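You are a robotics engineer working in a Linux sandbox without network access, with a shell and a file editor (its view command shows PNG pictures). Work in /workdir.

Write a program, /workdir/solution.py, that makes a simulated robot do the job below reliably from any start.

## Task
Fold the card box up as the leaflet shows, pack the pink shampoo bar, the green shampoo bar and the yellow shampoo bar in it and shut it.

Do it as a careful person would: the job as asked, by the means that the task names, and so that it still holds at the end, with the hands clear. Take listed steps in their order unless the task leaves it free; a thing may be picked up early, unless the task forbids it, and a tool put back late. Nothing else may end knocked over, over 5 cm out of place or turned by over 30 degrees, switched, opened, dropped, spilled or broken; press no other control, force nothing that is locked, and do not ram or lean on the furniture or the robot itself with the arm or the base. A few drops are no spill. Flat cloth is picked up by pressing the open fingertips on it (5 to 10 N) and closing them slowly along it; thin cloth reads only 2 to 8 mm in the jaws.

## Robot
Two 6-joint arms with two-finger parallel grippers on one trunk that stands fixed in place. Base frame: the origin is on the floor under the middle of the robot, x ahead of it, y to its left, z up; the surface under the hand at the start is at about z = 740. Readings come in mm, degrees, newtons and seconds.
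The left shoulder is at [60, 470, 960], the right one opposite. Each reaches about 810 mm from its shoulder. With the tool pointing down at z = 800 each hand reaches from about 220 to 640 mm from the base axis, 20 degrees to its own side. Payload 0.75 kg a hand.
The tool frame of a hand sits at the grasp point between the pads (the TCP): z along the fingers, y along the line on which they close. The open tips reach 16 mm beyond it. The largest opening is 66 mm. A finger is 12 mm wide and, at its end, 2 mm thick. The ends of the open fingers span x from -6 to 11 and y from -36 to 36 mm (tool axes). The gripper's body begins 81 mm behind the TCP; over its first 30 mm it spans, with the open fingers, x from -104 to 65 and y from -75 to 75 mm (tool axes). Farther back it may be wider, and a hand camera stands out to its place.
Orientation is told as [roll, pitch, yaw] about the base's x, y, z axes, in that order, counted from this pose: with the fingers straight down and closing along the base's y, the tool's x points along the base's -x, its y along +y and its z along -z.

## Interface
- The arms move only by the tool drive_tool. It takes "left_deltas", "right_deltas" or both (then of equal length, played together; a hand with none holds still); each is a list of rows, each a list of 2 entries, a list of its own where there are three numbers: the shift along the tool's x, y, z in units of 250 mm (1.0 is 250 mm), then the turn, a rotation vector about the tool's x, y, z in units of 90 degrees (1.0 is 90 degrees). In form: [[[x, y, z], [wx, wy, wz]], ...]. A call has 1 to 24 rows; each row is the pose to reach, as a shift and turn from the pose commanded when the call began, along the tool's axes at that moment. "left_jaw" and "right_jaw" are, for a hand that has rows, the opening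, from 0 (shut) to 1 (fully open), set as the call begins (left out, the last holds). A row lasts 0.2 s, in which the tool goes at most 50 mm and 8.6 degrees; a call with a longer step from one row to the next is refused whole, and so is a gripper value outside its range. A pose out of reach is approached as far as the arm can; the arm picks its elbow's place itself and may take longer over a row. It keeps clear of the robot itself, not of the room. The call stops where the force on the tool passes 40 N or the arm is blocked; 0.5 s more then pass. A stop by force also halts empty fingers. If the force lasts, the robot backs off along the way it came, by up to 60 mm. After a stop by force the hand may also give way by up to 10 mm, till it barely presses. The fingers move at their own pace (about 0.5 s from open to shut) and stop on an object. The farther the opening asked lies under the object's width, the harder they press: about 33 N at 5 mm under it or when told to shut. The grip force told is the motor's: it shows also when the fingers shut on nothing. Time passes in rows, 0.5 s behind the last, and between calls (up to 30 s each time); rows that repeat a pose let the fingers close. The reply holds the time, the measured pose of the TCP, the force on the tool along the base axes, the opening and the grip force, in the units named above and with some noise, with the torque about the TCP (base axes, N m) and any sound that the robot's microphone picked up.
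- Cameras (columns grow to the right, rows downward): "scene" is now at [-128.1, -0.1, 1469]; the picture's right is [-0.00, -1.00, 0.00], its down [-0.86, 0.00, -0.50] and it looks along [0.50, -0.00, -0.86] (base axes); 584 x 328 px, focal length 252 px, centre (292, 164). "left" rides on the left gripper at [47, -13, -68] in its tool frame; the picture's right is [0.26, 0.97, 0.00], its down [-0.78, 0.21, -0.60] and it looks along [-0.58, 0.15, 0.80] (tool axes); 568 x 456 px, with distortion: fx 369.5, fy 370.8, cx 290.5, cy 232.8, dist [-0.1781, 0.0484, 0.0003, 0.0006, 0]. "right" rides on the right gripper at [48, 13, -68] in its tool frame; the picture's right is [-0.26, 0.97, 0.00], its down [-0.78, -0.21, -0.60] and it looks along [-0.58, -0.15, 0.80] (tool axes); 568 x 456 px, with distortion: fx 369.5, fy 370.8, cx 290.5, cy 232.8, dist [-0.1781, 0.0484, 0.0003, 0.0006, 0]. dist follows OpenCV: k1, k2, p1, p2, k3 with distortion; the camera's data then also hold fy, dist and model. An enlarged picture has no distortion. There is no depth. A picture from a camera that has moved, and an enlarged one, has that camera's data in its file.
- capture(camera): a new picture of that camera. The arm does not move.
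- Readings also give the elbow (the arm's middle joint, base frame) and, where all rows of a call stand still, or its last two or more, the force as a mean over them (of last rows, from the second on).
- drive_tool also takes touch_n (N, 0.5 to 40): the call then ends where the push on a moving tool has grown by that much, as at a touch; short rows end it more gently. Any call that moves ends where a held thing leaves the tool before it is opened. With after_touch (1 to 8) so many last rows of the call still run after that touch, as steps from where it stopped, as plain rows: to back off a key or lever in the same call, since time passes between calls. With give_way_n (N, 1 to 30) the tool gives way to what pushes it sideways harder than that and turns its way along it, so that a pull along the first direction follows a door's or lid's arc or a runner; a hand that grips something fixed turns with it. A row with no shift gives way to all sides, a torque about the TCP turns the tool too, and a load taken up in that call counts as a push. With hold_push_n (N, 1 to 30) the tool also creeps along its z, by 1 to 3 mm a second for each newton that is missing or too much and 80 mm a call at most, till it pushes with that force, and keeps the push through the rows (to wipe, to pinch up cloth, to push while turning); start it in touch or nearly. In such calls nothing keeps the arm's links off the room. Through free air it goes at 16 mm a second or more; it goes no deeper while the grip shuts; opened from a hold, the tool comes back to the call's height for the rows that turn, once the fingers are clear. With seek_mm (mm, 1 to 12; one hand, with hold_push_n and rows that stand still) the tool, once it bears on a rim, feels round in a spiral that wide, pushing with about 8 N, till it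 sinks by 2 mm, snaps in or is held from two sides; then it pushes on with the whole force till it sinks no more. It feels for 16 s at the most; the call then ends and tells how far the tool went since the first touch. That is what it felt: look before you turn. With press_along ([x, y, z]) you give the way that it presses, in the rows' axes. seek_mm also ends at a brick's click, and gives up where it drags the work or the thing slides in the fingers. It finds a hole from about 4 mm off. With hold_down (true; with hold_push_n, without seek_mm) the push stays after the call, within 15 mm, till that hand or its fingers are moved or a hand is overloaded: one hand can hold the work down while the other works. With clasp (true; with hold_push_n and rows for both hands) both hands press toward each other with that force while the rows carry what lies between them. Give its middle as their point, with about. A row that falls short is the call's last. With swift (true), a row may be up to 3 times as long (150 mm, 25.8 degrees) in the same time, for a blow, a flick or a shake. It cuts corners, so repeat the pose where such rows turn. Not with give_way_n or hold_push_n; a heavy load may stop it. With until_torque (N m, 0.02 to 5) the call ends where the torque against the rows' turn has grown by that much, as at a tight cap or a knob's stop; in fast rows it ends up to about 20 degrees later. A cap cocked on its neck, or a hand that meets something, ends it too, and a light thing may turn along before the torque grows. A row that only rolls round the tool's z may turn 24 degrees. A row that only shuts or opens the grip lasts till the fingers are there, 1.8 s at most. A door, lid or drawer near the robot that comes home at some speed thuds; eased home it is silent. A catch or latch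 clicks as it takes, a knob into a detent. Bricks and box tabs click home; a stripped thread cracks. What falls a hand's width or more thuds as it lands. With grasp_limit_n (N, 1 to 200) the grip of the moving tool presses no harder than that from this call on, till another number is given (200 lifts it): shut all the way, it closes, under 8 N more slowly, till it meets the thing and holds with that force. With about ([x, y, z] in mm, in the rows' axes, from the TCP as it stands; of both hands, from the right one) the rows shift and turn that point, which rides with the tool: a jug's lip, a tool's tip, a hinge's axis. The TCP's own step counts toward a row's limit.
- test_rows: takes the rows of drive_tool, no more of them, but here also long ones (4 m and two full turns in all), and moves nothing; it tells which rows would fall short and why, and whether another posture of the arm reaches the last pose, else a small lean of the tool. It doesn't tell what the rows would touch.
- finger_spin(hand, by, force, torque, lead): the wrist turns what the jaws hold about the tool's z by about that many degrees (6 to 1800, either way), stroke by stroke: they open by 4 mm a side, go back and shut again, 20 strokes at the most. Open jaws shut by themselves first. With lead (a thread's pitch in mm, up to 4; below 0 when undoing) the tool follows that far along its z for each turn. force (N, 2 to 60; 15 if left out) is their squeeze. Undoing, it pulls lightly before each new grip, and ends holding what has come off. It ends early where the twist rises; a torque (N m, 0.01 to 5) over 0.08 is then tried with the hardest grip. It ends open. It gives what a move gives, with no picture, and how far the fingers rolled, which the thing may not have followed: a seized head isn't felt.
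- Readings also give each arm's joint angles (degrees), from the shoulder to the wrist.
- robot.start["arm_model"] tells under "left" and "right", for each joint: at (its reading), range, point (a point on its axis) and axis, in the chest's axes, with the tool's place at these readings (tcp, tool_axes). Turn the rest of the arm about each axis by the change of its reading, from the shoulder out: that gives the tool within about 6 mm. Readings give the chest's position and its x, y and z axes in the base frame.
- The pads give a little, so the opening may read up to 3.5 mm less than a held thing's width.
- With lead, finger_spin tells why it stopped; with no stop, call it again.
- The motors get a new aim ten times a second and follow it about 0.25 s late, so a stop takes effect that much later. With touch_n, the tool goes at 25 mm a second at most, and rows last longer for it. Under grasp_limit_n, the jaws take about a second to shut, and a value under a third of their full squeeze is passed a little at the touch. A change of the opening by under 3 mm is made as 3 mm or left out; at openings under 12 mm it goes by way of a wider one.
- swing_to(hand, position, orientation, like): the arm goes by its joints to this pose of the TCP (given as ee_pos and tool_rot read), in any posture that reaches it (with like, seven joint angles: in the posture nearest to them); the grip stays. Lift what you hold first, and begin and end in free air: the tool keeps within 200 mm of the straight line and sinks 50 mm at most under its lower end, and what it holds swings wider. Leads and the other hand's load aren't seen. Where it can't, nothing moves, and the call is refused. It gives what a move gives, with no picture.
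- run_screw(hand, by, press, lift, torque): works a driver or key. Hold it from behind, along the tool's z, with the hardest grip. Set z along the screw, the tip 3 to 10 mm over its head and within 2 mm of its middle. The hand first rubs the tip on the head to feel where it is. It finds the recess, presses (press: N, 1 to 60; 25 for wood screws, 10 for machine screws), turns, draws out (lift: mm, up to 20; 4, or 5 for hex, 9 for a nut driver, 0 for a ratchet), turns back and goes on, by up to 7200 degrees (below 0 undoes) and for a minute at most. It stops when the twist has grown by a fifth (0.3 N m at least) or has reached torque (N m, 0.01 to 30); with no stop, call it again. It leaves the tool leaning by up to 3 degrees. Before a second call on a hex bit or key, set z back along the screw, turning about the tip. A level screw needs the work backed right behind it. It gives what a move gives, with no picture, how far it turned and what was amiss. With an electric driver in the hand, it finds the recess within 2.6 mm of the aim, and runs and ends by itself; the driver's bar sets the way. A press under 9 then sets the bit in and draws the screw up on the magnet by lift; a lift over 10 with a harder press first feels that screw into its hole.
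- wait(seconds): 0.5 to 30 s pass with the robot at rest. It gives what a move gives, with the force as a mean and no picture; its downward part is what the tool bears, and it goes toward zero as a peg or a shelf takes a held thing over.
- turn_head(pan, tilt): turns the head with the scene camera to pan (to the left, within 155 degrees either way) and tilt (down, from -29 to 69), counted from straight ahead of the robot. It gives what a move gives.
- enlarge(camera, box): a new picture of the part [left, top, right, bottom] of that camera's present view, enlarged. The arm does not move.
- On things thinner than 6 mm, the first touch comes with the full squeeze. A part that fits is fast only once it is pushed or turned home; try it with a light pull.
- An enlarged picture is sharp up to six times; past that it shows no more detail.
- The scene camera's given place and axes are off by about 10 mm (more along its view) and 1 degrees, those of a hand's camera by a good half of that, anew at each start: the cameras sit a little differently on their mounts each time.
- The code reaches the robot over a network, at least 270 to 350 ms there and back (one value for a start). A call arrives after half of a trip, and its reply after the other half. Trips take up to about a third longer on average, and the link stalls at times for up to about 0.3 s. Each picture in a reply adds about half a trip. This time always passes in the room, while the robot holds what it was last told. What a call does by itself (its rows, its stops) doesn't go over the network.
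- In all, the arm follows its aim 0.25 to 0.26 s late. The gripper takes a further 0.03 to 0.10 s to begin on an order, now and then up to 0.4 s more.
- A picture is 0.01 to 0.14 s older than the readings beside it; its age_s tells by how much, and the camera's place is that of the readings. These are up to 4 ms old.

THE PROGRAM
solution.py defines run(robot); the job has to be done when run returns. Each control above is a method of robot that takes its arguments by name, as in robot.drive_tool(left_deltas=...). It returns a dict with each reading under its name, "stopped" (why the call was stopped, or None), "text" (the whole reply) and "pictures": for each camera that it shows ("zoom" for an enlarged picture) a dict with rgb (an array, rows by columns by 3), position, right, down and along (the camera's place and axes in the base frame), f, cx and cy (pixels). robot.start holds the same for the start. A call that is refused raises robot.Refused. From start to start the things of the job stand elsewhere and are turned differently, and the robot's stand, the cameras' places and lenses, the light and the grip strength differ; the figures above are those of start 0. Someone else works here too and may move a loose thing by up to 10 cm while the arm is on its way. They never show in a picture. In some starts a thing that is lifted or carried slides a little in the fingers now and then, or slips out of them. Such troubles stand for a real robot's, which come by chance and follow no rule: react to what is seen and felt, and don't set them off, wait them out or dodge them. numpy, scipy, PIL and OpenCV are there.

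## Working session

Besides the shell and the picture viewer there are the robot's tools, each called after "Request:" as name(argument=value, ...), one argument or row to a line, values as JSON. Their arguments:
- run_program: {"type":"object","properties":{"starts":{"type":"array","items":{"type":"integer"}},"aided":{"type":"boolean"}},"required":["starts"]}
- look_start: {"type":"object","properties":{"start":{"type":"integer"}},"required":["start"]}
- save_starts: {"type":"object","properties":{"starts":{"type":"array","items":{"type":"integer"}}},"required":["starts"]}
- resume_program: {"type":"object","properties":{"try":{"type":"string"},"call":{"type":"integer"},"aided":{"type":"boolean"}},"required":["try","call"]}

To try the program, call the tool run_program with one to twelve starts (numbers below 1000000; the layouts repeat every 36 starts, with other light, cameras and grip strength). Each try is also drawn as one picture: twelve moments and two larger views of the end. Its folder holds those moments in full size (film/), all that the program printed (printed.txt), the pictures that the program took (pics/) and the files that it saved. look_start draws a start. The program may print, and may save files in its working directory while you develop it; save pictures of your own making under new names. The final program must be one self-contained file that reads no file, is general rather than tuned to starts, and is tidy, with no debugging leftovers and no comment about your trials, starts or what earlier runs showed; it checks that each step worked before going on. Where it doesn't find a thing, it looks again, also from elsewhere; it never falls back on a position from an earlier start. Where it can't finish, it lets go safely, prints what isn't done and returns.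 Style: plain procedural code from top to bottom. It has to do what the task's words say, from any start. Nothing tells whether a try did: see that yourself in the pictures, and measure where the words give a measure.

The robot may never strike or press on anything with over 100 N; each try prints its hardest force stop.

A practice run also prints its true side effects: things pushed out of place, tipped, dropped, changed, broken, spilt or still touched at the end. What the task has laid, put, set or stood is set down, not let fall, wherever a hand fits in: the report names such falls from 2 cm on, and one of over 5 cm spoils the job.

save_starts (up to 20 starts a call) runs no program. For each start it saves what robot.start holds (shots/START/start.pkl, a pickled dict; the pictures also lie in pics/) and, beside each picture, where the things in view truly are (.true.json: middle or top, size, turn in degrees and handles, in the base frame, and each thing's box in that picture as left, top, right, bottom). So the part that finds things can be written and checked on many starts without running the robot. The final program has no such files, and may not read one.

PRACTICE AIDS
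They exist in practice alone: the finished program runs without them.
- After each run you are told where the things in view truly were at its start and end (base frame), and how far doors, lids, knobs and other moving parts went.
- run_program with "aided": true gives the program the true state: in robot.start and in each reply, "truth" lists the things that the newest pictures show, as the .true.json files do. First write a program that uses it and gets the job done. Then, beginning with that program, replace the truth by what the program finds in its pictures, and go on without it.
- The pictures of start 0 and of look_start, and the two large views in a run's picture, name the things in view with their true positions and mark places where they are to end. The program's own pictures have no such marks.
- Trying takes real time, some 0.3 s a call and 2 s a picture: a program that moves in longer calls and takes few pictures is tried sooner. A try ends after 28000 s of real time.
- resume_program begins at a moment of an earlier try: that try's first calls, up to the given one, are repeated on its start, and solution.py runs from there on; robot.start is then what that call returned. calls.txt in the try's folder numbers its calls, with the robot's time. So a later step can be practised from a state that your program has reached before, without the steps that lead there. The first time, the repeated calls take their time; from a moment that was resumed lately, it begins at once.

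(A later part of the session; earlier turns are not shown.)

```bash
cd /workdir && cat src/7_run.py && cat build.py
```

```text
# ---------------------------------------------------------------- shutting the lid

SHUT = dict(back=87.5, lid=94, flap=85)


def lid_angle(crease):
    """The lid's angle, from the place of the fingertip that bears on it."""
    return heading(tip_place(crease, 1) - (0, 46.6)) % 360 - 90


def is_shut():
    """A lid that is not down leaves a bar in sight, or else hides the edge of the far side."""
    box.angle.update(SHUT)
    picture = scene_picture(corners(box.p, box.yaw), 30)
    places = [search(picture, rig.scene_pose, 30, [box.yaw + turn]) for turn in range(-9, 10, 3)]
    fits = [refine(picture, rig.scene_pose, *place, box.angle, spread((8, 8, 3), creases=1.5))
            for place in places + [(box.p, box.yaw)]]
    bars = [find_bar(picture, rig.scene_pose, colour) for colour in COLOURS]
    far = MARKS.panel == NAMES.index(('side', -1))
    return not any(bars) and any(fit.quality > .75 and far[fit.matched].sum() > .7 * far[fit.shown].sum()
                                 for fit in filter(None, fits))


def bring_lid_over(pin, crease, back, lid):
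    """Push back wall and lid up until the flap has come out from between the fingers, and on with
    them shut.  A lid that leans over the box already is pushed low down, to stand the wall up first."""
    if back + lid < 75:
        hover, start = astride_flap(crease, np.clip(back + lid, 30, 38))
        travel('right', hover, jaw=OPEN, grasp_limit_n=200)
        steps = [(a, 10, 2, 116) for a in range(30, 91, 12)] + [(90, 20, 2, 116), (90, 30, 2, 108), (90, 40, 2, 92)]
        path = [start] + [behind_lid(crease, *step) for step in steps]
        for part in (path[:4], path[4:7], path[7:]):
            check_pin(pin)
            drive('right', part, hold=1)
        drive('right', [behind_lid(crease, 90, 40, 2, 88, opening, -46) for opening in (44, 22, 0)], jaw=0, hold=1)
    else:
        p, R, _ = behind_lid(crease, back, lid - 10, 0, 35, 0, -46)
        travel('right', (p - 80 * R[:, 2], R), jaw=0, grasp_limit_n=200)
        drive('right', [behind_lid(crease, a, 45, 3, 35, 0, -46) for a in np.linspace(back - 10, 90, 6)], hold=1)
    check_pin(pin)
    drive('right', [behind_lid(crease, 90, a, 2, 80, 0, -46) for a in (50, 57, 63)], hold=1)


def push_lid(crease, angle, push):
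    """Push the lid toward an angle, but no harder than a few degrees of lead allow."""
    go('right', behind_lid(crease, 90, min(angle, lid_angle(crease) + 8), push, 80, 0, -46), hold=1)


def lift_off_front(pin, crease):
    """Lift the left fingertip off the front wall.  If it has dug into the card, so that the box holds
    it back, lever it out against the lid's edge, or wedge it out by pressing the lid home."""
    for opening in (9, 9, 0, 0, 0, 0):
        x, z = tip_place(pin, 1)
        go('left', outer_tip(pin, x + 10, z + 15, -43, width('left')), hold=1)
        if tip_place(pin, 1)[1] > z + 10:
            return
        go('left', outer_tip(pin, x, z, -43, opening), jaw=opening, push=-2 * UP, hold=2)
        push_lid(crease, 89, 6)
        go('left', outer_tip(pin, x, z, -27, opening), push=-2 * UP, hold=1)
    raise Trouble('the left fingertip sticks in the front wall')


def tuck_flap(pin, crease):
    """The left hand, which holds the front wall, turns the flap in behind it with its upper finger
    and then makes way for the lid.  It leaves only when the right hand holds the box by the lid."""
    drive('left', [outer_tip(pin, 0, 48, -tilt, 9) for tilt in (40, 34, 29)], push=force(pin, -4, -10))
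    for tilt, lid in ((31, 68), (33, 74), (38, 77), (43, 80)):
        go('left', outer_tip(pin, 0, 48, -tilt, 15), jaw=15, push=force(pin, -3.5, -7.5), hold=1)
        push_lid(crease, lid, 4)
    if lid_angle(crease) < 70:
        raise Trouble('the flap does not go in')
    lift_off_front(pin, crease)
    for _ in range(2):
        push_lid(crease, 89, 6)
    unpin_front(pin, 24)


def shut_lid():
    """The right hand brings the lid over and presses it home, while the left one tucks the flap in."""
    if 'lid' in doubted() and is_shut():
        return
    keep_in_reach()
    if box.angle['back'] + box.angle['lid'] < 26:
        raise_back_wall()
    pin, crease = pin_front(0), lid_crease()
    expect([dict(back=back, lid=lid, flap=68) for back in range(6, 91, 6) for lid in range(0, 85, 6)
            if back >= 30 or lid == 0])
    bring_lid_over(pin, crease, box.angle['back'], box.angle['lid'])
    tuck_flap(pin, crease)
    park('left')
    if lid_angle(crease) > 75:
        go('right', behind_lid(crease, 90, 90, 6, 80, 0, -46), hold=15)
    for by in (10, 30, 80):
        rise('right', by)
    park('right')
    call('wait', seconds=5)
    if not is_shut():
        raise Trouble('the lid does not stay shut')


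# ---------------------------------------------------------------- the job

def get_ready():
    for hand in HANDS:
        settle(hand)
        park(hand)
    calibrate()
    x = corners(box.p, box.yaw)[:, 0]
    job.near, job.far = x.min(), max(512, x.max() + 12)


def let_go():
    """Open both hands and draw them back, first the one that moved last while the other still holds."""
    for hand in sorted(HANDS, key=lambda hand: hand != rig.last):
        for _ in range(3):
            try:
                p, R = pose(hand)
                if p[2] < TABLE + 220:
                    go(hand, (p, R), jaw=min(OPEN, width(hand) + 14), hold=2)
                    go(hand, (p - 35 * R[:, 2], R))
                    go(hand, (p - 35 * R[:, 2] + 50 * UP, R), jaw=OPEN, hold=2)
                settle(hand)
                park(hand)
                break
            except Trouble:
                restart(hand, read_pose(hand))


STEPS = [('find the box', get_ready),
         ('find the bars and make room', make_room),
         ('raise one side', raise_first_side),
         ('raise the other side', raise_other_side),
         ('fold the ears in', fold_ears),
         ('bend the inner wall', bend_hook),
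         ('roll the front wall over', roll_front),
         ('fold the far wing', lambda: fold_wing(-1)),
         ('fold the near wing', lambda: fold_wing(1)),
         ('lift the flap', lift_flap),
         ('raise the back wall', raise_back_wall),
         ('pack the bars', pack_bars),
         ('shut the lid', shut_lid),
         ('put the board back', return_board)]


def run(robot):
    warnings.filterwarnings('ignore', 'Gimbal lock')
    rig.robot, rig.reading = robot, dict(robot.start)
    for k, (what, step) in enumerate(STEPS):
        for _ in range(4):
            try:
                step()
                break
            except Trouble as trouble:
                print(f'Trying to {what}: {trouble}.')
                let_go()
        else:
            print('Not done: ' + ', '.join(what for what, _ in STEPS[k:]) + '.')
            return
    print('The box is folded, packed and shut.')
import sys,glob,pickle,zlib,base64
# build.py -> final program;  build.py [xN] dev [cheat] [last=K] [tries=N] [from=RUN:K] -> with dev hooks
s=''.join(open(f).read() for f in sorted(glob.glob('src/[0-9]_*.py')))
for f in sys.argv[1:]:
    if f=='cheat': s+='D.cheat=True\n'
    elif f.startswith('from='):
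        r,k=f[5:].split(':'); r=glob.glob(f'runs/{r}*')[0]
        e=[e for e in pickle.load(open(r+'/log.pkl','rb')) if e['kind']=='step' and e['k']==int(k)][0]
        s+='D.resume=%r\n'%base64.b64encode(zlib.compress(pickle.dumps(e))); print('resume',r[5:],'call',e['n'])
    elif f.startswith('at='):
        r,n=f[3:].split(':'); r=glob.glob(f'runs/{r}*')[0]; L=[e for e in pickle.load(open(r+'/log.pkl','rb')) if e['n']<=int(n)]
        e=dict([e for e in L if e['kind']=='step'][-1]); e['state']=[x for x in L if 'state' in x][-1]['state']; e['n']=int(n)
        for m in L:
            if m['kind']=='move':
                e['state']['arms'][m['hand']].update({k:m[k] for k in('sent','aim','q','way')}); e['state']['box'].update(p=m['est'][0],yaw=m['est'][1])
        s+='D.resume=%r\n'%base64.b64encode(zlib.compress(pickle.dumps(e))); print('resume',r[5:],'call',n)
    elif '=' in f: s+='D.'+f+'\n'
    else: s+=open('src/%s.py'%f).read()
open('solution.py','w').write(s); compile(s,'solution.py','exec'); print(s.count('\n'),'lines')
```

```bash
cd /workdir && python3 build.py && cp solution.py bak/solution_121.py && python3 build.py dev tries=9 && cat src/dev.py
```

```text
2050 lines
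2151 lines


# ================= development only
import pickle, copy, base64, zlib, traceback
np.set_printoptions(precision=1,suppress=True,linewidth=200)
D=SimpleNamespace(n=0,log=[],T={},fresh={},bars=[],out=[],cheat=False,resume=None,last=99,tries=3)
TN={'front':'front wall','top':'wall top','inner':'inner wall','back':'back wall','lid':'lid','flap':'lid flap'}
SN={'front':'F','top':'T','inner':'I','back':'B','lid':'L','flap':'P'}
for _s,_n in ((1,'right'),(-1,'left')):
    TN.update({('side',_s):_n+' side',('wing',_s):_n+' lid wing',('front ear',_s):_n+' front ear',('back ear',_s):_n+' back ear'})
    SN.update({(k,_s):v+'+-'[_s<0] for k,v in (('side','s'),('wing','w'),('front ear','f'),('back ear','b'))})
def dp(*a): D.out.append('%3d %4.0fs '%(D.n,rig.reading.get('t',0))+' '.join(('%.1f'%x if isinstance(x,float) else str(x)) for x in a))
def _truth(r):
    if r.get('truth'):
        D.fresh={t['name'].replace('card box ',''):t for t in r['truth']}; D.T.update(D.fresh)
        D.bars=[t for t in r['truth'] if t['name']=='shampoo bar']
def _state(): return copy.deepcopy(dict(box=vars(box),arms={h:vars(a) for h,a in arms.items()},scene_pose=rig.scene_pose,job=vars(job),rig={k:v for k,v in vars(rig).items() if k not in('robot','reading','scene')},
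    scene=rig.scene and {k:(v.shape if k=='rgb' else v) for k,v in rig.scene.items()}))
def _reading(): return {k:v for k,v in rig.reading.items() if k not in('pictures','text','truth','arm_model')}
_call=call
def call(control,**a):
    D.n+=1
    try: r=_call(control,**a)
    except Trouble as e:
        D.n-=1; dp('REFUSED',str(e)[:150]); raise
    _truth(r)
    if r.get('stopped'): dp('   STOP',r['stopped'][:110])
    for l in r['text'].splitlines():
        if 'heard' in l: dp('   SOUND',l[:80])
    if control in('capture','enlarge'):
        D.log.append(dict(kind='pic',n=D.n,cam=a['camera'] if control=='capture' else 'zoom',state=_state(),T=copy.deepcopy(D.T),fresh=list(D.fresh),bars=D.bars,reading=_reading()))
    return r
_drive=drive
def drive(hand,path,**k):
    _drive(hand,path,**k); a=arms[hand]
    fr=traceback.extract_stack(limit=6)[:-1]; who=next((f'{f.name}:{f.lineno}' for f in fr[::-1] if f.name not in('go','drive','grip','rise','press','travel','park')),'')
    D.log.append(dict(kind='move',n=D.n,who=who,hand=hand,sent=a.sent,aim=a.aim,q=a.q,way=a.way,read=read_joints(hand),offset=a.offset,push=path[-1][2] if len(path[-1])>2 else k.get('push',NO_PUSH),w=width(hand),f=rig.reading[hand+'_finger_force'],F=rig.reading[hand+'_contact_force'],t=rig.reading['t'],now={n:t.get('now') for n,t in D.fresh.items() if 'now' in t},box=D.T.get('card box'),bars=D.bars,est=(box.p,box.yaw),jaw=k.get('jaw')))
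def tnow(n): return D.fresh.get(TN[n],{}).get('now',np.nan)
_observe=observe
def observe(picture,*a):
    D.log[-1]['observe']=copy.deepcopy(a); doubted=[n for o in box.unsure for n in o]
    ok=_observe(picture,*a); b=D.T.get('card box'); left=[n for o in box.unsure for n in o]
    s='OBS %s %s'%(picture.get('hand','head'),'ok' if ok else 'FAIL')
    if b:
        e=(box.p-b['centre'])@rot(UP*box.yaw); s+=' %.0f %.0f %.1f at %d,%d,%d'%(e[0],e[1],wrap(box.yaw-b['yaw']),*b['centre'][:2],b['yaw']%360)
        for n in NAMES[1:]:
            t=tnow(n)
            if n in doubted or abs(t-box.angle[n])>4: s+=' %s %.0f/%.0f'%(SN[n],box.angle[n],t)+'?'*(n in left)
        if D.cheat:
            for n in NAMES[1:]:
                if abs(tnow(n)-box.angle[n])>6 and n not in left: box.angle[n]=tnow(n); s+=' CHEAT'+SN[n]
            if ok and np.hypot(*e[:2])>12: box.p,box.yaw=vec(*b['centre'][:2],TABLE),b['yaw']; ok=True; s+=' CHEAT'
    else: s+=' at %d,%d,%d'%(*box.p[:2],box.yaw%360)+''.join(' %s %.0f'%(SN[n],box.angle[n])+'?'*(n in left) for n in doubted)
    dp(s); return ok
_find_bar=find_bar
def find_bar(picture,camera,colour,foot=None):
    D.log[-1].setdefault('find',[]).append((camera,colour,foot)); b=_find_bar(picture,camera,colour,foot)
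    s='BAR %s %s'%(picture.get('hand','head'),colour)
    if b:
        s+=' at %d,%d,%d e%.1f'%(*b.p,b.error)
        if D.bars: t=min(D.bars,key=lambda t:np.linalg.norm(b.p-t['centre'])); s+=' off %s %.0f tilt %s'%((b.p+11*UP-t['centre']).round(),(b.yaw-t['yaw']+45)%90-45,t.get('tilt'))
    dp(s); return b
_cif=colour_in_fingers
def colour_in_fingers(view,colour):
    m=_cif(view,colour)
    if traceback.extract_stack(limit=2)[0].name=='check_hold': dp('HOLD %.2f of %d, now %d'%(m[D.seen].sum()/max(1,D.seen.sum()),D.seen.sum(),m.sum()))
    else: D.seen=m
    return m
def _mark(name):
    f=globals()[name]
    def g(*a,**k):
        dp('>',name,*[x for x in a if isinstance(x,(int,float,str)) or isinstance(x,tuple) and isinstance(x[0],str)]+[x for x in a if isinstance(x,np.ndarray) and x.shape==(3,)]); return f(*a,**k)
    globals()[name]=g
for _n in 'shove drag carry turn_ear stand_front_wall roll_over pin_front take_bar place_bar put_back let_go'.split(): _mark(_n)
def _wrap(k,what,step):
    def g():
        D.log.append(dict(kind='step',k=k,n=D.n,state=_state(),reading=_reading(),T=copy.deepcopy(D.T))); dp('==== STEP',k,what)
        try: step()
        except Trouble as e:
            dp('TROUBLE',e,[f'{f.name}:{f.lineno}' for f in traceback.extract_tb(e.__traceback__)[1:]]); D.tries-=1
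            if D.tries<=0: raise SystemExit
            raise
    return what,g
_run=run; _S=list(STEPS)
def run(robot):
    _truth(robot.start); first=0
    if D.resume:
        e=pickle.loads(zlib.decompress(base64.b64decode(D.resume))); st=e['state']; first,D.n=e['k'],e['n']
        vars(box).update(st['box']); vars(job).update(st['job']); vars(rig).update(st['rig'])
        rig.scene={k:(np.zeros(v,np.uint8) if k=='rgb' else v) for k,v in st['scene'].items()}
        for h in HANDS: vars(arms[h]).update(st['arms'][h])
        robot.start.update({k:v for k,v in e['reading'].items() if k not in robot.start}); D.T={**e['T'],**D.T}
    STEPS[:]=[_wrap(max(0,k-1),*s) for k,s in enumerate(STEPS) if first<=max(0,k-1)<=D.last]
    try: _run(robot)
    except SystemExit: print('gave up (dev)')
    except Exception: dp(traceback.format_exc()[-900:]); print('EXCEPTION',traceback.format_exc()[-300:])
    finally:
        D.log.append(dict(kind='step',k=min(D.last,len(_S)-2)+1,n=D.n,state=_state(),reading=_reading(),T=copy.deepcopy(D.T)))
        dp('END',' '.join('%s %.0f'%(SN[n],D.T.get(TN[n],{}).get('now',np.nan)) for n in NAMES[1:]))
        pickle.dump(D.log,open('log.pkl','wb')); open('dbg.txt','w').write('\n'.join(D.out)+'\n')
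```

Request:
run_program(
  starts=[232,233,234,235,236,237,238,239,240,241,242,243],
  aided=true,
)

```text
start 232: the program ran to its end; ended at 1687 s after 762 calls; force stops 0; side effects: none; picture: runs/122_start232/film.png
truly, at the start (base frame, mm): card box middle [399.0, -133.0, 741.0], turned 168.0 degrees; shampoo bar middle [439.0, 118.0, 759.0], turned 11.0 degrees; card box inside top [398.0, -134.0, 743.0], turned 168.0 degrees; shampoo bar middle [431.0, 208.0, 759.0], turned -3.0 degrees; shampoo bar middle [424.0, 297.0, 759.0], turned 8.0 degrees; drying board middle [431.0, 208.0, 744.0], turned 5.0 degrees; card box right side middle [282.0, -108.0, 741.0], turned to 0.0 degrees (shut 90.0, open 0.0); card box right front ear middle [303.0, -13.0, 741.0], turned to -0.0 degrees (shut 90.0, open 0.0); card box right back ear middle [263.0, -199.0, 741.0], turned to 0.0 degrees (shut 90.0, open 0.0); card box front wall middle [419.0, -41.0, 741.0], turned to -0.0 degrees (shut 90.0, open 0.0); card box wall top middle [424.0, -15.0, 741.0], turned to -0.0 degrees (shut 90.0, open 0.0); card box inner wall middle [429.0, 9.0, 741.0], turned to 0.0 degrees (shut 90.0, open 0.0); card box back wall middle [379.0, -225.0, 741.0], turned to -0.0 degrees (shut 90.0, open 0.0); card box right lid wing middle [253.0, -292.0, 741.0], turned to 0.0 degrees (shut 90.0, open 0.0); card box lid middle [360.0, -312.0, 741.0], turned to -0.0 degrees (shut 90.0, open 0.0); card box left side middle [515.0, -158.0, 741.0], turned to 0.0 degrees (shut 90.0, open 0.0)
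truly, at the end (base frame, mm): card box middle [331.0, -53.0, 741.0], turned -179.0 degrees; shampoo bar middle [280.0, -54.0, 754.0], turned 91.0 degrees; card box inside top [331.0, -55.0, 743.0], turned -179.0 degrees; shampoo bar middle [333.0, -51.0, 754.0], turned 2.0 degrees; shampoo bar middle [384.0, -49.0, 754.0], turned 91.0 degrees; drying board middle [431.0, 208.0, 744.0], turned 5.0 degrees; card box back wall middle [333.0, -126.0, 764.0], turned to 87.7 degrees (shut 90.0, open 0.0); card box right back ear middle [261.0, -124.0, 764.0], turned to 89.4 degrees (shut 90.0, open 0.0); card box left back ear middle [404.0, -120.0, 764.0], turned to 89.4 degrees (shut 90.0, open 0.0)
truly, parts that move: card box right side turns from 90 (shut) to 0 (open) degrees: 0 at the start, 0 to 150.1 on the way, 89.8 at the end; card box right front ear turns from 90 (shut) to 0 (open) degrees: -0 at the start, -35.2 to 155.8 on the way, 89.6 at the end; card box right back ear turns from 90 (shut) to 0 (open) degrees: 0 at the start, -35.8 to 161.1 on the way, 89.4 at the end; card box front wall turns from 90 (shut) to 0 (open) degrees: -0 at the start, -1 to 90.8 on the way, 89.4 at the end; card box wall top turns from 90 (shut) to 0 (open) degrees: -0 at the start, -0.1 to 120.1 on the way, 92.1 at the end; card box inner wall turns from 90 (shut) to 0 (open) degrees: 0 at the start, -1.3 to 108.6 on the way, 87 at the end; card box back wall turns from 90 (shut) to 0 (open) degrees: -0 at the start, -0.6 to 90.6 on the way, 87.7 at the end; card box right lid wing turns from 90 (shut) to 0 (open) degrees: 0 at the start, 0 to 158 on the way, 92.7 at the end
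The box is folded, packed and shut.

start 233: the program ran to its end; ended at 1683 s after 749 calls; force stops 0; side effects: none; picture: runs/122_start233/film.png
truly, at the start (base frame, mm): card box middle [323.0, -82.0, 741.0], turned 10.0 degrees; shampoo bar middle [601.0, 309.0, 759.0], turned 120.0 degrees; card box inside top [323.0, -80.0, 743.0], turned 10.0 degrees; shampoo bar middle [519.0, 272.0, 759.0], turned 106.0 degrees; shampoo bar middle [437.0, 235.0, 759.0], turned 117.0 degrees; card box front wall middle [339.0, -174.0, 741.0], turned to -0.0 degrees (shut 90.0, open 0.0); card box back wall middle [307.0, 11.0, 741.0], turned to -0.0 degrees (shut 90.0, open 0.0); card box right side middle [440.0, -61.0, 741.0], turned to 0.0 degrees (shut 90.0, open 0.0); card box wall top middle [344.0, -200.0, 741.0], turned to -0.0 degrees (shut 90.0, open 0.0); card box left side middle [206.0, -102.0, 741.0], turned to 0.0 degrees (shut 90.0, open 0.0); card box inner wall middle [348.0, -225.0, 741.0], turned to 0.0 degrees (shut 90.0, open 0.0); card box right front ear middle [457.0, -156.0, 741.0], turned to -0.0 degrees (shut 90.0, open 0.0); card box right back ear middle [424.0, 31.0, 741.0], turned to 0.0 degrees (shut 90.0, open 0.0); card box left front ear middle [223.0, -198.0, 741.0], turned to -0.0 degrees (shut 90.0, open 0.0); card box lid middle [291.0, 99.0, 741.0], turned to 0.0 degrees (shut 90.0, open 0.0); box leaflet middle [614.0, -145.0, 873.0], turned -91.0 degrees
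truly, at the end (base frame, mm): card box middle [328.0, -60.0, 741.0], turned 179.0 degrees; shampoo bar middle [377.0, -60.0, 754.0], turned 89.0 degrees; card box inside top [328.0, -62.0, 743.0], turned 179.0 degrees; shampoo bar middle [327.0, -58.0, 754.0], turned 89.0 degrees; shampoo bar middle [276.0, -56.0, 754.0], turned 179.0 degrees; drying board middle [519.0, 272.0, 744.0], turned 114.0 degrees; card box back wall middle [327.0, -133.0, 764.0], turned to 87.3 degrees (shut 90.0, open 0.0); card box right back ear middle [256.0, -127.0, 764.0], turned to 90.7 degrees (shut 90.0, open 0.0); card box left back ear middle [398.0, -129.0, 764.0], turned to 90.8 degrees (shut 90.0, open 0.0)
truly, parts that move: card box front wall turns from 90 (shut) to 0 (open) degrees: -0 at the start, -0.8 to 90.8 on the way, 89.3 at the end; card box back wall turns from 90 (shut) to 0 (open) degrees: -0 at the start, -0.7 to 91.5 on the way, 87.3 at the end; card box right side turns from 90 (shut) to 0 (open) degrees: 0 at the start, 0 to 145.8 on the way, 89 at the end; card box wall top turns from 90 (shut) to 0 (open) degrees: -0 at the start, -0.2 to 118.8 on the way, 87.3 at the end; card box left side turns from 90 (shut) to 0 (open) degrees: 0 at the start, 0 to 146.7 on the way, 89.7 at the end; card box inner wall turns from 90 (shut) to 0 (open) degrees: 0 at the start, -1.3 to 109.8 on the way, 91.8 at the end; card box right front ear turns from 90 (shut) to 0 (open) degrees: -0 at the start, -22.1 to 156.2 on the way, 89.6 at the end; card box right back ear turns from 90 (shut) to 0 (open) degrees: 0 at the start, -34.5 to 161.3 on the way, 90.7 at the end
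The box is folded, packed and shut.

start 234: the program ran to its end; ended at 1641 s after 773 calls; force stops 0; side effects: none; picture: runs/122_start234/film.png
truly, at the start (base frame, mm): card box middle [357.0, -114.0, 741.0], turned 166.0 degrees; shampoo bar middle [574.0, 184.0, 759.0], turned 64.0 degrees; card box inside top [357.0, -116.0, 743.0], turned 166.0 degrees; shampoo bar middle [497.0, 231.0, 759.0], turned 50.0 degrees; shampoo bar middle [421.0, 279.0, 759.0], turned 61.0 degrees; card box right side middle [241.0, -86.0, 741.0], turned to 0.0 degrees (shut 90.0, open 0.0); card box right front ear middle [265.0, 8.0, 741.0], turned to -0.0 degrees (shut 90.0, open 0.0); card box front wall middle [380.0, -23.0, 741.0], turned to -0.0 degrees (shut 90.0, open 0.0); card box right back ear middle [219.0, -177.0, 741.0], turned to 0.0 degrees (shut 90.0, open 0.0); card box wall top middle [386.0, 2.0, 741.0], turned to -0.0 degrees (shut 90.0, open 0.0); card box back wall middle [334.0, -206.0, 741.0], turned to -0.0 degrees (shut 90.0, open 0.0); card box inner wall middle [392.0, 27.0, 741.0], turned to 0.0 degrees (shut 90.0, open 0.0); card box left side middle [473.0, -143.0, 741.0], turned to 0.0 degrees (shut 90.0, open 0.0); card box right lid wing middle [207.0, -269.0, 741.0], turned to 0.0 degrees (shut 90.0, open 0.0); card box left front ear middle [496.0, -49.0, 741.0], turned to -0.0 degrees (shut 90.0, open 0.0); card box lid middle [313.0, -292.0, 741.0], turned to 0.0 degrees (shut 90.0, open 0.0)
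truly, at the end (base frame, mm): card box middle [331.0, -54.0, 741.0], turned -178.0 degrees; shampoo bar middle [281.0, -53.0, 754.0], turned 92.0 degrees; card box inside top [331.0, -56.0, 743.0], turned -178.0 degrees; shampoo bar middle [331.0, -54.0, 754.0], turned 92.0 degrees; shampoo bar middle [385.0, -49.0, 754.0], turned 92.0 degrees; drying board middle [497.0, 231.0, 744.0], turned 58.0 degrees; card box back wall middle [334.0, -127.0, 764.0], turned to 87.4 degrees (shut 90.0, open 0.0); card box right back ear middle [262.0, -125.0, 764.0], turned to 89.6 degrees (shut 90.0, open 0.0); card box left back ear middle [405.0, -121.0, 764.0], turned to 89.8 degrees (shut 90.0, open 0.0)
truly, parts that move: card box right side turns from 90 (shut) to 0 (open) degrees: 0 at the start, 0 to 151.2 on the way, 89.8 at the end; card box right front ear turns from 90 (shut) to 0 (open) degrees: -0 at the start, -40 to 155.1 on the way, 89.6 at the end; card box front wall turns from 90 (shut) to 0 (open) degrees: -0 at the start, -0.3 to 90.7 on the way, 89.4 at the end; card box right back ear turns from 90 (shut) to 0 (open) degrees: 0 at the start, -40.6 to 160.5 on the way, 89.6 at the end; card box wall top turns from 90 (shut) to 0 (open) degrees: -0 at the start, -0.2 to 117.6 on the way, 92.1 at the end; card box back wall turns from 90 (shut) to 0 (open) degrees: -0 at the start, -0.7 to 91.2 on the way, 87.4 at the end; card box inner wall turns from 90 (shut) to 0 (open) degrees: 0 at the start, -1.3 to 110.6 on the way, 87 at the end; card box left side turns from 90 (shut) to 0 (open) degrees: 0 at the start, 0 to 147.6 on the way, 89.7 at the end
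The box is folded, packed and shut.

start 235: the program ran to its end; ended at 1733 s after 783 calls; force stops 0; side effects: none; picture: runs/122_start235/film.png
truly, at the start (base frame, mm): card box middle [419.0, -299.0, 741.0], turned 178.0 degrees; shampoo bar middle [418.0, -16.0, 759.0], turned 20.0 degrees; card box inside top [419.0, -301.0, 743.0], turned 178.0 degrees; shampoo bar middle [395.0, 71.0, 759.0], turned 6.0 degrees; shampoo bar middle [373.0, 159.0, 759.0], turned 17.0 degrees; card box back wall middle [416.0, -393.0, 741.0], turned to -0.0 degrees (shut 90.0, open 0.0); drying board middle [395.0, 71.0, 744.0], turned 14.0 degrees; card box right back ear middle [297.0, -388.0, 741.0], turned to 0.0 degrees (shut 90.0, open 0.0); card box lid middle [413.0, -482.0, 741.0], turned to 0.0 degrees (shut 90.0, open 0.0); card box right side middle [300.0, -294.0, 741.0], turned to 0.0 degrees (shut 90.0, open 0.0); card box right lid wing middle [304.0, -481.0, 741.0], turned to 0.0 degrees (shut 90.0, open 0.0); card box left back ear middle [535.0, -397.0, 741.0], turned to 0.0 degrees (shut 90.0, open 0.0); card box left lid wing middle [521.0, -489.0, 741.0], turned to 0.0 degrees (shut 90.0, open 0.0); card box left side middle [538.0, -303.0, 741.0], turned to 0.0 degrees (shut 90.0, open 0.0); card box lid flap middle [410.0, -566.0, 741.0], turned to 0.0 degrees (shut 90.0, open 0.0); card box front wall middle [423.0, -205.0, 741.0], turned to -0.0 degrees (shut 90.0, open 0.0)
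truly, at the end (base frame, mm): card box middle [347.0, -176.0, 741.0], turned -179.0 degrees; shampoo bar middle [297.0, -175.0, 754.0], turned 91.0 degrees; card box inside top [347.0, -177.0, 743.0], turned -179.0 degrees; shampoo bar middle [353.0, -174.0, 754.0], turned 91.0 degrees; shampoo bar middle [404.0, -173.0, 754.0], turned 91.0 degrees; card box back wall middle [348.0, -248.0, 764.0], turned to 87.4 degrees (shut 90.0, open 0.0); card box right back ear middle [277.0, -245.0, 764.0], turned to 89.4 degrees (shut 90.0, open 0.0); card box left back ear middle [419.0, -243.0, 764.0], turned to 89.4 degrees (shut 90.0, open 0.0); card box lid middle [347.0, -183.0, 784.0], turned to 95.1 degrees (shut 90.0, open 0.0); card box right lid wing middle [257.0, -182.0, 767.0], turned to 96.2 degrees (shut 90.0, open 0.0); card box right side middle [251.0, -177.0, 764.0], turned to 89.8 degrees (shut 90.0, open 0.0); card box left lid wing middle [438.0, -180.0, 767.0], turned to 94.4 degrees (shut 90.0, open 0.0); card box left side middle [444.0, -175.0, 764.0], turned to 89.7 degrees (shut 90.0, open 0.0); card box wall top middle [347.0, -107.0, 787.0], turned to 90.5 degrees (shut 90.0, open 0.0); card box lid flap middle [347.0, -116.0, 762.0], turned to 84.4 degrees (shut 90.0, open 0.0)
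truly, parts that move: card box back wall turns from 90 (shut) to 0 (open) degrees: -0 at the start, -0.6 to 90.6 on the way, 87.4 at the end; card box right back ear turns from 90 (shut) to 0 (open) degrees: 0 at the start, -36 to 161.3 on the way, 89.4 at the end; card box lid turns from 90 (shut) to 0 (open) degrees: 0 at the start, -0.8 to 95.2 on the way, 95.1 at the end; card box right side turns from 90 (shut) to 0 (open) degrees: 0 at the start, 0 to 150 on the way, 89.8 at the end; card box right lid wing turns from 90 (shut) to 0 (open) degrees: 0 at the start, 0 to 162.8 on the way, 96.2 at the end; card box left back ear turns from 90 (shut) to 0 (open) degrees: 0 at the start, -28.8 to 161.6 on the way, 89.4 at the end; card box left lid wing turns from 90 (shut) to 0 (open) degrees: 0 at the start, 0 to 161 on the way, 94.4 at the end; card box left side turns from 90 (shut) to 0 (open) degrees: 0 at the start, 0 to 148.5 on the way, 89.7 at the end
The box is folded, packed and shut.

start 236: the program ran to its end; ended at 1889 s after 856 calls; force stops 0; side effects: none; picture: runs/122_start236/film.png
truly, at the start (base frame, mm): card box middle [332.0, -37.0, 741.0], turned -141.0 degrees; shampoo bar middle [339.0, 404.0, 759.0], turned -90.0 degrees; card box inside top [333.0, -38.0, 743.0], turned -141.0 degrees; shampoo bar middle [428.0, 394.0, 759.0], turned -104.0 degrees; shampoo bar middle [517.0, 384.0, 759.0], turned -93.0 degrees; card box front wall middle [272.0, 36.0, 741.0], turned to -0.0 degrees (shut 90.0, open 0.0); card box wall top middle [255.0, 56.0, 741.0], turned to -0.0 degrees (shut 90.0, open 0.0); card box inner wall middle [239.0, 75.0, 741.0], turned to 0.0 degrees (shut 90.0, open 0.0); card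 box left front ear middle [362.0, 113.0, 741.0], turned to -0.0 degrees (shut 90.0, open 0.0); card box right side middle [240.0, -113.0, 741.0], turned to 0.0 degrees (shut 90.0, open 0.0); card box left side middle [424.0, 39.0, 741.0], turned to 0.0 degrees (shut 90.0, open 0.0); card box back wall middle [392.0, -110.0, 741.0], turned to -0.0 degrees (shut 90.0, open 0.0); card box right back ear middle [299.0, -185.0, 741.0], turned to 0.0 degrees (shut 90.0, open 0.0); card box left back ear middle [483.0, -34.0, 741.0], turned to 0.0 degrees (shut 90.0, open 0.0); card box lid middle [448.0, -178.0, 741.0], turned to 0.0 degrees (shut 90.0, open 0.0); card box right lid wing middle [366.0, -250.0, 741.0], turned to 0.0 degrees (shut 90.0, open 0.0)
truly, at the end (base frame, mm): card box middle [340.0, -56.0, 741.0], turned -179.0 degrees; shampoo bar middle [289.0, -54.0, 754.0], turned -89.0 degrees; card box inside top [340.0, -57.0, 743.0], turned -179.0 degrees; shampoo bar middle [342.0, -52.0, 754.0], turned -88.0 degrees; shampoo bar middle [395.0, -51.0, 754.0], turned -89.0 degrees; drying board middle [428.0, 394.0, 744.0], turned -96.0 degrees; card box back wall middle [341.0, -128.0, 764.0], turned to 87.4 degrees (shut 90.0, open 0.0); card box right back ear middle [270.0, -125.0, 764.0], turned to 90.5 degrees (shut 90.0, open 0.0); card box left back ear middle [412.0, -122.0, 764.0], turned to 90.5 degrees (shut 90.0, open 0.0)
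truly, parts that move: card box front wall turns from 90 (shut) to 0 (open) degrees: -0 at the start, -0.5 to 90.7 on the way, 89.3 at the end; card box wall top turns from 90 (shut) to 0 (open) degrees: -0 at the start, -0.2 to 118.1 on the way, 89.8 at the end; card box inner wall turns from 90 (shut) to 0 (open) degrees: 0 at the start, -1.2 to 109.4 on the way, 89.3 at the end; card box left front ear turns from 90 (shut) to 0 (open) degrees: -0 at the start, -24.5 to 155.8 on the way, 89.6 at the end; card box right side turns from 90 (shut) to 0 (open) degrees: 0 at the start, 0 to 148.6 on the way, 89.5 at the end; card box left side turns from 90 (shut) to 0 (open) degrees: 0 at the start, 0 to 147 on the way, 89.7 at the end; card box back wall turns from 90 (shut) to 0 (open) degrees: -0 at the start, -0.7 to 91.5 on the way, 87.4 at the end; card box right back ear turns from 90 (shut) to 0 (open) degrees: 0 at the start, -29.8 to 159.1 on the way, 90.5 at the end
The box is folded, packed and shut.

start 237: the program ran to its end; ended at 2913 s after 1417 calls; force stops 0; side effects: none; picture: runs/122_start237/film.png
truly, at the start (base frame, mm): card box middle [367.0, -77.0, 741.0], turned 153.0 degrees; shampoo bar middle [421.0, 220.0, 759.0], turned -58.0 degrees; card box inside top [367.0, -79.0, 743.0], turned 153.0 degrees; shampoo bar middle [502.0, 259.0, 759.0], turned -72.0 degrees; shampoo bar middle [583.0, 298.0, 759.0], turned -61.0 degrees; card box back wall middle [325.0, -161.0, 741.0], turned to -0.0 degrees (shut 90.0, open 0.0); drying board middle [502.0, 259.0, 744.0], turned -64.0 degrees; card box right side middle [261.0, -23.0, 741.0], turned to 0.0 degrees (shut 90.0, open 0.0); card box right back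 ear middle [219.0, -107.0, 741.0], turned to 0.0 degrees (shut 90.0, open 0.0); card box front wall middle [410.0, 7.0, 741.0], turned to -0.0 degrees (shut 90.0, open 0.0); card box left side middle [474.0, -132.0, 741.0], turned to 0.0 degrees (shut 90.0, open 0.0); card box wall top middle [422.0, 30.0, 741.0], turned to -0.0 degrees (shut 90.0, open 0.0); card box right front ear middle [305.0, 63.0, 741.0], turned to -0.0 degrees (shut 90.0, open 0.0); card box left back ear middle [431.0, -215.0, 741.0], turned to 0.0 degrees (shut 90.0, open 0.0); card box lid middle [284.0, -241.0, 741.0], turned to 0.0 degrees (shut 90.0, open 0.0); card box inner wall middle [434.0, 52.0, 741.0], turned to 0.0 degrees (shut 90.0, open 0.0)
truly, at the end (base frame, mm): card box middle [336.0, -211.0, 742.0], turned 144.0 degrees; shampoo bar middle [421.0, 220.0, 759.0], turned -58.0 degrees; card box inside top [335.0, -212.0, 743.0], turned 144.0 degrees; shampoo bar middle [502.0, 259.0, 759.0], turned -72.0 degrees; shampoo bar middle [583.0, 298.0, 759.0], turned -61.0 degrees; card box left lid wing middle [313.0, -425.0, 742.0], turned to 0.3 degrees (shut 90.0, open 0.0); card box left back ear middle [376.0, -356.0, 745.0], turned to 0.0 degrees (shut 90.0, open 0.0); card box lid flap middle [177.0, -426.0, 741.0], turned to 0.0 degrees (shut 90.0, open 0.0); card box lid middle [227.0, -358.0, 741.0], turned to 0.0 degrees (shut 90.0, open 0.0); card box back wall middle [280.0, -287.0, 742.0], turned to -0.0 degrees (shut 90.0, open 0.0); card box left side middle [431.0, -281.0, 745.0], turned to 8.6 degrees (shut 90.0, open 0.0); drying board middle [502.0, 259.0, 744.0], turned -64.0 degrees; card box right back ear middle [184.0, -216.0, 742.0], turned to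 0.1 degrees (shut 90.0, open 0.0); card box left front ear middle [489.0, -203.0, 745.0], turned to -0.0 degrees (shut 90.0, open 0.0)
truly, parts that move: card box back wall turns from 90 (shut) to 0 (open) degrees: -0 at the start, -0 to 0.2 on the way, -0 at the end; card box right side turns from 90 (shut) to 0 (open) degrees: 0 at the start, 0 to 0.4 on the way, 0.2 at the end; card box right back ear turns from 90 (shut) to 0 (open) degrees: 0 at the start, 0 to 0.3 on the way, 0.1 at the end; card box front wall turns from 90 (shut) to 0 (open) degrees: -0 at the start, -0 to 0.3 on the way, 0.2 at the end; card box left side turns from 90 (shut) to 0 (open) degrees: 0 at the start, 0 to 41.7 on the way, 8.6 at the end; card box wall top turns from 90 (shut) to 0 (open) degrees: -0 at the start, -0.1 to -0 on the way, -0 at the end; card box right front ear turns from 90 (shut) to 0 (open) degrees: -0 at the start, -0 to 0.2 on the way, 0.1 at the end; card box left back ear turns from 90 (shut) to 0 (open) degrees: 0 at the start, 0 to 0.3 on the way, 0 at the end
Trying to raise one side: the panel stays at 74 degrees.
Trying to raise one side: the panel stays at 75 degrees.
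Trying to raise one side: the panel stays at 75 degrees.
Trying to raise one side: the panel stays at 74 degrees.
Not done: raise one side, raise the other side, fold the ears in, bend the inner wall, roll the front wall over, fold the far wing, fold the near wing, lift the flap, raise the back wall, pack the bars, shut the lid, put the board back.

start 238: the program ran to its end; ended at 1764 s after 828 calls; force stops 0; side effects: none; picture: runs/122_start238/film.png
truly, at the start (base frame, mm): card box middle [275.0, -122.0, 741.0], turned 177.0 degrees; shampoo bar middle [440.0, 111.0, 759.0], turned 17.0 degrees; card box inside top [275.0, -124.0, 743.0], turned 177.0 degrees; shampoo bar middle [422.0, 199.0, 759.0], turned 3.0 degrees; shampoo bar middle [404.0, 287.0, 759.0], turned 14.0 degrees; card box front wall middle [280.0, -28.0, 741.0], turned to -0.0 degrees (shut 90.0, open 0.0); card box wall top middle [282.0, -2.0, 741.0], turned to -0.0 degrees (shut 90.0, open 0.0); drying board middle [422.0, 199.0, 744.0], turned 11.0 degrees; card box inner wall middle [283.0, 24.0, 741.0], turned to 0.0 degrees (shut 90.0, open 0.0); card box left front ear middle [399.0, -31.0, 741.0], turned to -0.0 degrees (shut 90.0, open 0.0); card box left side middle [394.0, -128.0, 741.0], turned to 0.0 degrees (shut 90.0, open 0.0); card box back wall middle [271.0, -216.0, 741.0], turned to -0.0 degrees (shut 90.0, open 0.0); card box left back ear middle [389.0, -222.0, 741.0], turned to 0.0 degrees (shut 90.0, open 0.0); card box lid middle [266.0, -305.0, 741.0], turned to 0.0 degrees (shut 90.0, open 0.0); card box left lid wing middle [375.0, -313.0, 741.0], turned to 0.0 degrees (shut 90.0, open 0.0); box leaflet middle [640.0,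 -146.0, 873.0], turned -87.0 degrees
truly, at the end (base frame, mm): card box middle [326.0, -61.0, 741.0], turned -180.0 degrees; shampoo bar middle [276.0, -58.0, 754.0], turned 90.0 degrees; card box inside top [326.0, -63.0, 743.0], turned -180.0 degrees; shampoo bar middle [330.0, -57.0, 754.0], turned 0.0 degrees; shampoo bar middle [380.0, -58.0, 754.0], turned 0.0 degrees; drying board middle [422.0, 199.0, 744.0], turned 11.0 degrees; card box back wall middle [326.0, -134.0, 764.0], turned to 87.4 degrees (shut 90.0, open 0.0); card box right back ear middle [255.0, -130.0, 764.0], turned to 89.4 degrees (shut 90.0, open 0.0); card box left back ear middle [397.0, -129.0, 764.0], turned to 89.4 degrees (shut 90.0, open 0.0)
truly, parts that move: card box front wall turns from 90 (shut) to 0 (open) degrees: -0 at the start, -4.5 to 90.7 on the way, 89.4 at the end; card box wall top turns from 90 (shut) to 0 (open) degrees: -0 at the start, -0.2 to 117.9 on the way, 92.6 at the end; card box inner wall turns from 90 (shut) to 0 (open) degrees: 0 at the start, -1.3 to 107.5 on the way, 86.5 at the end; card box left front ear turns from 90 (shut) to 0 (open) degrees: -0 at the start, -27.8 to 156.2 on the way, 89.6 at the end; card box left side turns from 90 (shut) to 0 (open) degrees: 0 at the start, 0 to 148.2 on the way, 89.7 at the end; card box back wall turns from 90 (shut) to 0 (open) degrees: -0 at the start, -0.6 to 90.6 on the way, 87.4 at the end; card box left back ear turns from 90 (shut) to 0 (open) degrees: 0 at the start, -28.4 to 163 on the way, 89.4 at the end; card box lid turns from 90 (shut) to 0 (open) degrees: 0 at the start, -0.5 to 95.4 on the way, 95.4 at the end
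The box is folded, packed and shut.

start 239: the program ran to its end; ended at 1672 s after 768 calls; force stops 0; side effects: none; picture: runs/122_start239/film.png
truly, at the start (base frame, mm): card box middle [339.0, -200.0, 741.0], turned 158.0 degrees; shampoo bar middle [324.0, 155.0, 759.0], turned -77.0 degrees; card box inside top [339.0, -201.0, 743.0], turned 158.0 degrees; shampoo bar middle [414.0, 165.0, 759.0], turned -91.0 degrees; shampoo bar middle [503.0, 175.0, 759.0], turned -80.0 degrees; card box front wall middle [375.0, -112.0, 741.0], turned to -0.0 degrees (shut 90.0, open 0.0); card box wall top middle [385.0, -89.0, 741.0], turned to -0.0 degrees (shut 90.0, open 0.0); card box inner wall middle [394.0, -65.0, 741.0], turned to 0.0 degrees (shut 90.0, open 0.0); card box right front ear middle [266.0, -65.0, 741.0], turned to -0.0 degrees (shut 90.0, open 0.0); card box right side middle [229.0, -155.0, 741.0], turned to 0.0 degrees (shut 90.0, open 0.0); drying board middle [414.0, 165.0, 744.0], turned -83.0 degrees; card box left front ear middle [486.0, -155.0, 741.0], turned to -0.0 degrees (shut 90.0, open 0.0); card box left side middle [450.0, -245.0, 741.0], turned to 0.0 degrees (shut 90.0, open 0.0); card box back wall middle [304.0, -287.0, 741.0], turned to -0.0 degrees (shut 90.0, open 0.0); card box left back ear middle [414.0, -331.0, 741.0], turned to 0.0 degrees (shut 90.0, open 0.0); box leaflet middle [661.0, -166.0, 873.0], turned -97.0 degrees
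truly, at the end (base frame, mm): card box middle [328.0, -58.0, 741.0], turned -179.0 degrees; shampoo bar middle [278.0, -56.0, 754.0], turned 0.0 degrees; card box inside top [328.0, -60.0, 743.0], turned -179.0 degrees; shampoo bar middle [331.0, -55.0, 754.0], turned -89.0 degrees; shampoo bar middle [382.0, -56.0, 754.0], turned -89.0 degrees; card box back wall middle [329.0, -131.0, 764.0], turned to 87.5 degrees (shut 90.0, open 0.0); drying board middle [414.0, 165.0, 744.0], turned -83.0 degrees; card box right back ear middle [258.0, -127.0, 764.0], turned to 90.9 degrees (shut 90.0, open 0.0); card box left back ear middle [400.0, -125.0, 764.0], turned to 91.0 degrees (shut 90.0, open 0.0)
truly, parts that move: card box front wall turns from 90 (shut) to 0 (open) degrees: -0 at the start, -4.1 to 90.7 on the way, 89.4 at the end; card box wall top turns from 90 (shut) to 0 (open) degrees: -0 at the start, -0.2 to 121.8 on the way, 94 at the end; card box inner wall turns from 90 (shut) to 0 (open) degrees: 0 at the start, -2.1 to 109.1 on the way, 85.1 at the end; card box right front ear turns from 90 (shut) to 0 (open) degrees: -0 at the start, -36.6 to 155.9 on the way, 89.6 at the end; card box right side turns from 90 (shut) to 0 (open) degrees: 0 at the start, 0 to 150.3 on the way, 89.8 at the end; card box left front ear turns from 90 (shut) to 0 (open) degrees: -0 at the start, -28 to 156.6 on the way, 89.6 at the end; card box left side turns from 90 (shut) to 0 (open) degrees: 0 at the start, 0 to 148.4 on the way, 89.8 at the end; card box back wall turns from 90 (shut) to 0 (open) degrees: -0 at the start, -0.7 to 91.3 on the way, 87.5 at the end
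Carrying the green bar: it has slipped.
The box is folded, packed and shut.

start 240: the program ran to its end; ended at 1676 s after 745 calls; force stops 0; side effects: none; picture: runs/122_start240/film.png
truly, at the start (base frame, mm): card box middle [344.0, -198.0, 741.0], turned -179.0 degrees; shampoo bar middle [353.0, 190.0, 759.0], turned -61.0 degrees; card box inside top [344.0, -199.0, 743.0], turned -179.0 degrees; shampoo bar middle [436.0, 225.0, 759.0], turned -75.0 degrees; shampoo bar middle [519.0, 261.0, 759.0], turned -64.0 degrees; card box wall top middle [341.0, -78.0, 741.0], turned to -0.0 degrees (shut 90.0, open 0.0); card box inner wall middle [340.0, -52.0, 741.0], turned to 0.0 degrees (shut 90.0, open 0.0); card box front wall middle [342.0, -103.0, 741.0], turned to -0.0 degrees (shut 90.0, open 0.0); card box right front ear middle [223.0, -104.0, 741.0], turned to -0.0 degrees (shut 90.0, open 0.0); card box left front ear middle [461.0, -98.0, 741.0], turned to -0.0 degrees (shut 90.0, open 0.0); card box right side middle [225.0, -200.0, 741.0], turned to 0.0 degrees (shut 90.0, open 0.0); card box left side middle [463.0, -195.0, 741.0], turned to 0.0 degrees (shut 90.0, open 0.0); drying board middle [436.0, 225.0, 744.0], turned -67.0 degrees; card box back wall middle [346.0, -292.0, 741.0], turned to -0.0 degrees (shut 90.0, open 0.0); card box right back ear middle [227.0, -294.0, 741.0], turned to 0.0 degrees (shut 90.0, open 0.0); card box left back ear middle [465.0, -289.0, 741.0], turned to 0.0 degrees (shut 90.0, open 0.0)
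truly, at the end (base frame, mm): card box middle [322.0, -53.0, 741.0], turned -179.0 degrees; shampoo bar middle [271.0, -50.0, 754.0], turned 0.0 degrees; card box inside top [322.0, -55.0, 743.0], turned -179.0 degrees; shampoo bar middle [321.0, -48.0, 754.0], turned 0.0 degrees; shampoo bar middle [378.0, -52.0, 754.0], turned -90.0 degrees; drying board middle [436.0, 225.0, 744.0], turned -67.0 degrees; card box back wall middle [323.0, -126.0, 764.0], turned to 87.5 degrees (shut 90.0, open 0.0); card box right back ear middle [252.0, -122.0, 764.0], turned to 90.7 degrees (shut 90.0, open 0.0); card box left back ear middle [394.0, -120.0, 764.0], turned to 90.8 degrees (shut 90.0, open 0.0)
truly, parts that move: card box wall top turns from 90 (shut) to 0 (open) degrees: -0 at the start, -0.2 to 119.9 on the way, 90.2 at the end; card box inner wall turns from 90 (shut) to 0 (open) degrees: 0 at the start, -1.3 to 110.6 on the way, 88.9 at the end; card box front wall turns from 90 (shut) to 0 (open) degrees: -0 at the start, -5 to 90.8 on the way, 89.3 at the end; card box right front ear turns from 90 (shut) to 0 (open) degrees: -0 at the start, -31.6 to 155.7 on the way, 89.6 at the end; card box left front ear turns from 90 (shut) to 0 (open) degrees: -0 at the start, -28.2 to 155.9 on the way, 89.6 at the end; card box right side turns from 90 (shut) to 0 (open) degrees: 0 at the start, 0 to 149.4 on the way, 89.7 at the end; card box left side turns from 90 (shut) to 0 (open) degrees: 0 at the start, 0 to 148.6 on the way, 89.7 at the end; card box back wall turns from 90 (shut) to 0 (open) degrees: -0 at the start, -0.6 to 91.3 on the way, 87.5 at the end
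The box is folded, packed and shut.

start 241: the program ran to its end; ended at 2110 s after 973 calls; force stops 1, the hardest at 40 N; side effects: none; picture: runs/122_start241/film.png
truly, at the start (base frame, mm): card box middle [290.0, -9.0, 741.0], turned 164.0 degrees; shampoo bar middle [611.0, 228.0, 759.0], turned 79.0 degrees; card box inside top [289.0, -11.0, 743.0], turned 164.0 degrees; shampoo bar middle [525.0, 255.0, 759.0], turned 65.0 degrees; shampoo bar middle [439.0, 281.0, 759.0], turned 76.0 degrees; card box left side middle [404.0, -41.0, 741.0], turned to 0.0 degrees (shut 90.0, open 0.0); card box left back ear middle [379.0, -131.0, 741.0], turned to 0.0 degrees (shut 90.0, open 0.0); card box back wall middle [264.0, -100.0, 741.0], turned to -0.0 degrees (shut 90.0, open 0.0); card box inner wall middle [329.0, 131.0, 741.0], turned to 0.0 degrees (shut 90.0, open 0.0); card box left front ear middle [430.0, 52.0, 741.0], turned to -0.0 degrees (shut 90.0, open 0.0); drying board middle [525.0, 255.0, 744.0], turned 73.0 degrees; card box wall top middle [322.0, 107.0, 741.0], turned to -0.0 degrees (shut 90.0, open 0.0); card box front wall middle [315.0, 82.0, 741.0], turned to -0.0 degrees (shut 90.0, open 0.0); card box left lid wing middle [344.0, -217.0, 741.0], turned to 0.0 degrees (shut 90.0, open 0.0); card box lid middle [240.0, -185.0, 741.0], turned to -0.0 degrees (shut 90.0, open 0.0); card box lid flap middle [217.0, -267.0, 741.0], turned to 0.0 degrees (shut 90.0, open 0.0)
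truly, at the end (base frame, mm): card box middle [327.0, -52.0, 741.0], turned 180.0 degrees; shampoo bar middle [272.0, -50.0, 754.0], turned 90.0 degrees; card box inside top [327.0, -54.0, 743.0], turned 180.0 degrees; shampoo bar middle [326.0, -50.0, 754.0], turned 90.0 degrees; shampoo bar middle [379.0, -49.0, 754.0], turned 90.0 degrees; drying board middle [525.0, 255.0, 744.0], turned 73.0 degrees; card box back wall middle [327.0, -125.0, 764.0], turned to 87.4 degrees (shut 90.0, open 0.0); card box right back ear middle [256.0, -121.0, 764.0], turned to 89.4 degrees (shut 90.0, open 0.0); card box left back ear middle [398.0, -121.0, 764.0], turned to 89.4 degrees (shut 90.0, open 0.0)
truly, parts that move: card box left side turns from 90 (shut) to 0 (open) degrees: 0 at the start, 0 to 148.5 on the way, 89.7 at the end; card box left back ear turns from 90 (shut) to 0 (open) degrees: 0 at the start, -28.3 to 162 on the way, 89.4 at the end; card box back wall turns from 90 (shut) to 0 (open) degrees: -0 at the start, -1.7 to 90.6 on the way, 87.4 at the end; card box inner wall turns from 90 (shut) to 0 (open) degrees: 0 at the start, -1.1 to 108.4 on the way, 88.6 at the end; card box left front ear turns from 90 (shut) to 0 (open) degrees: -0 at the start, -28 to 156.2 on the way, 89.6 at the end; card box wall top turns from 90 (shut) to 0 (open) degrees: -0 at the start, -0.2 to 118.2 on the way, 90.5 at the end; card box front wall turns from 90 (shut) to 0 (open) degrees: -0 at the start, -2.1 to 91.8 on the way, 89.3 at the end; card box left lid wing turns from 90 (shut) to 0 (open) degrees: 0 at the start, 0 to 161.6 on the way, 94.6 at the end
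Trying to fold the ears in: the ears do not stand square.
Trying to fold the ears in: the ears do not stand square.
Trying to fold the ears in: the ears do not stand square.
Trying to roll the front wall over: the left hand was stopped: stopped in row 7 (left hand): the force on the tool passed its limit at 40 N (the readings are from after the stop); the commanded pose is now the measured one.
The box is folded, packed and shut.

start 242: the program ran to its end; ended at 1962 s after 884 calls; force stops 0; side effects: none; picture: runs/122_start242/film.png
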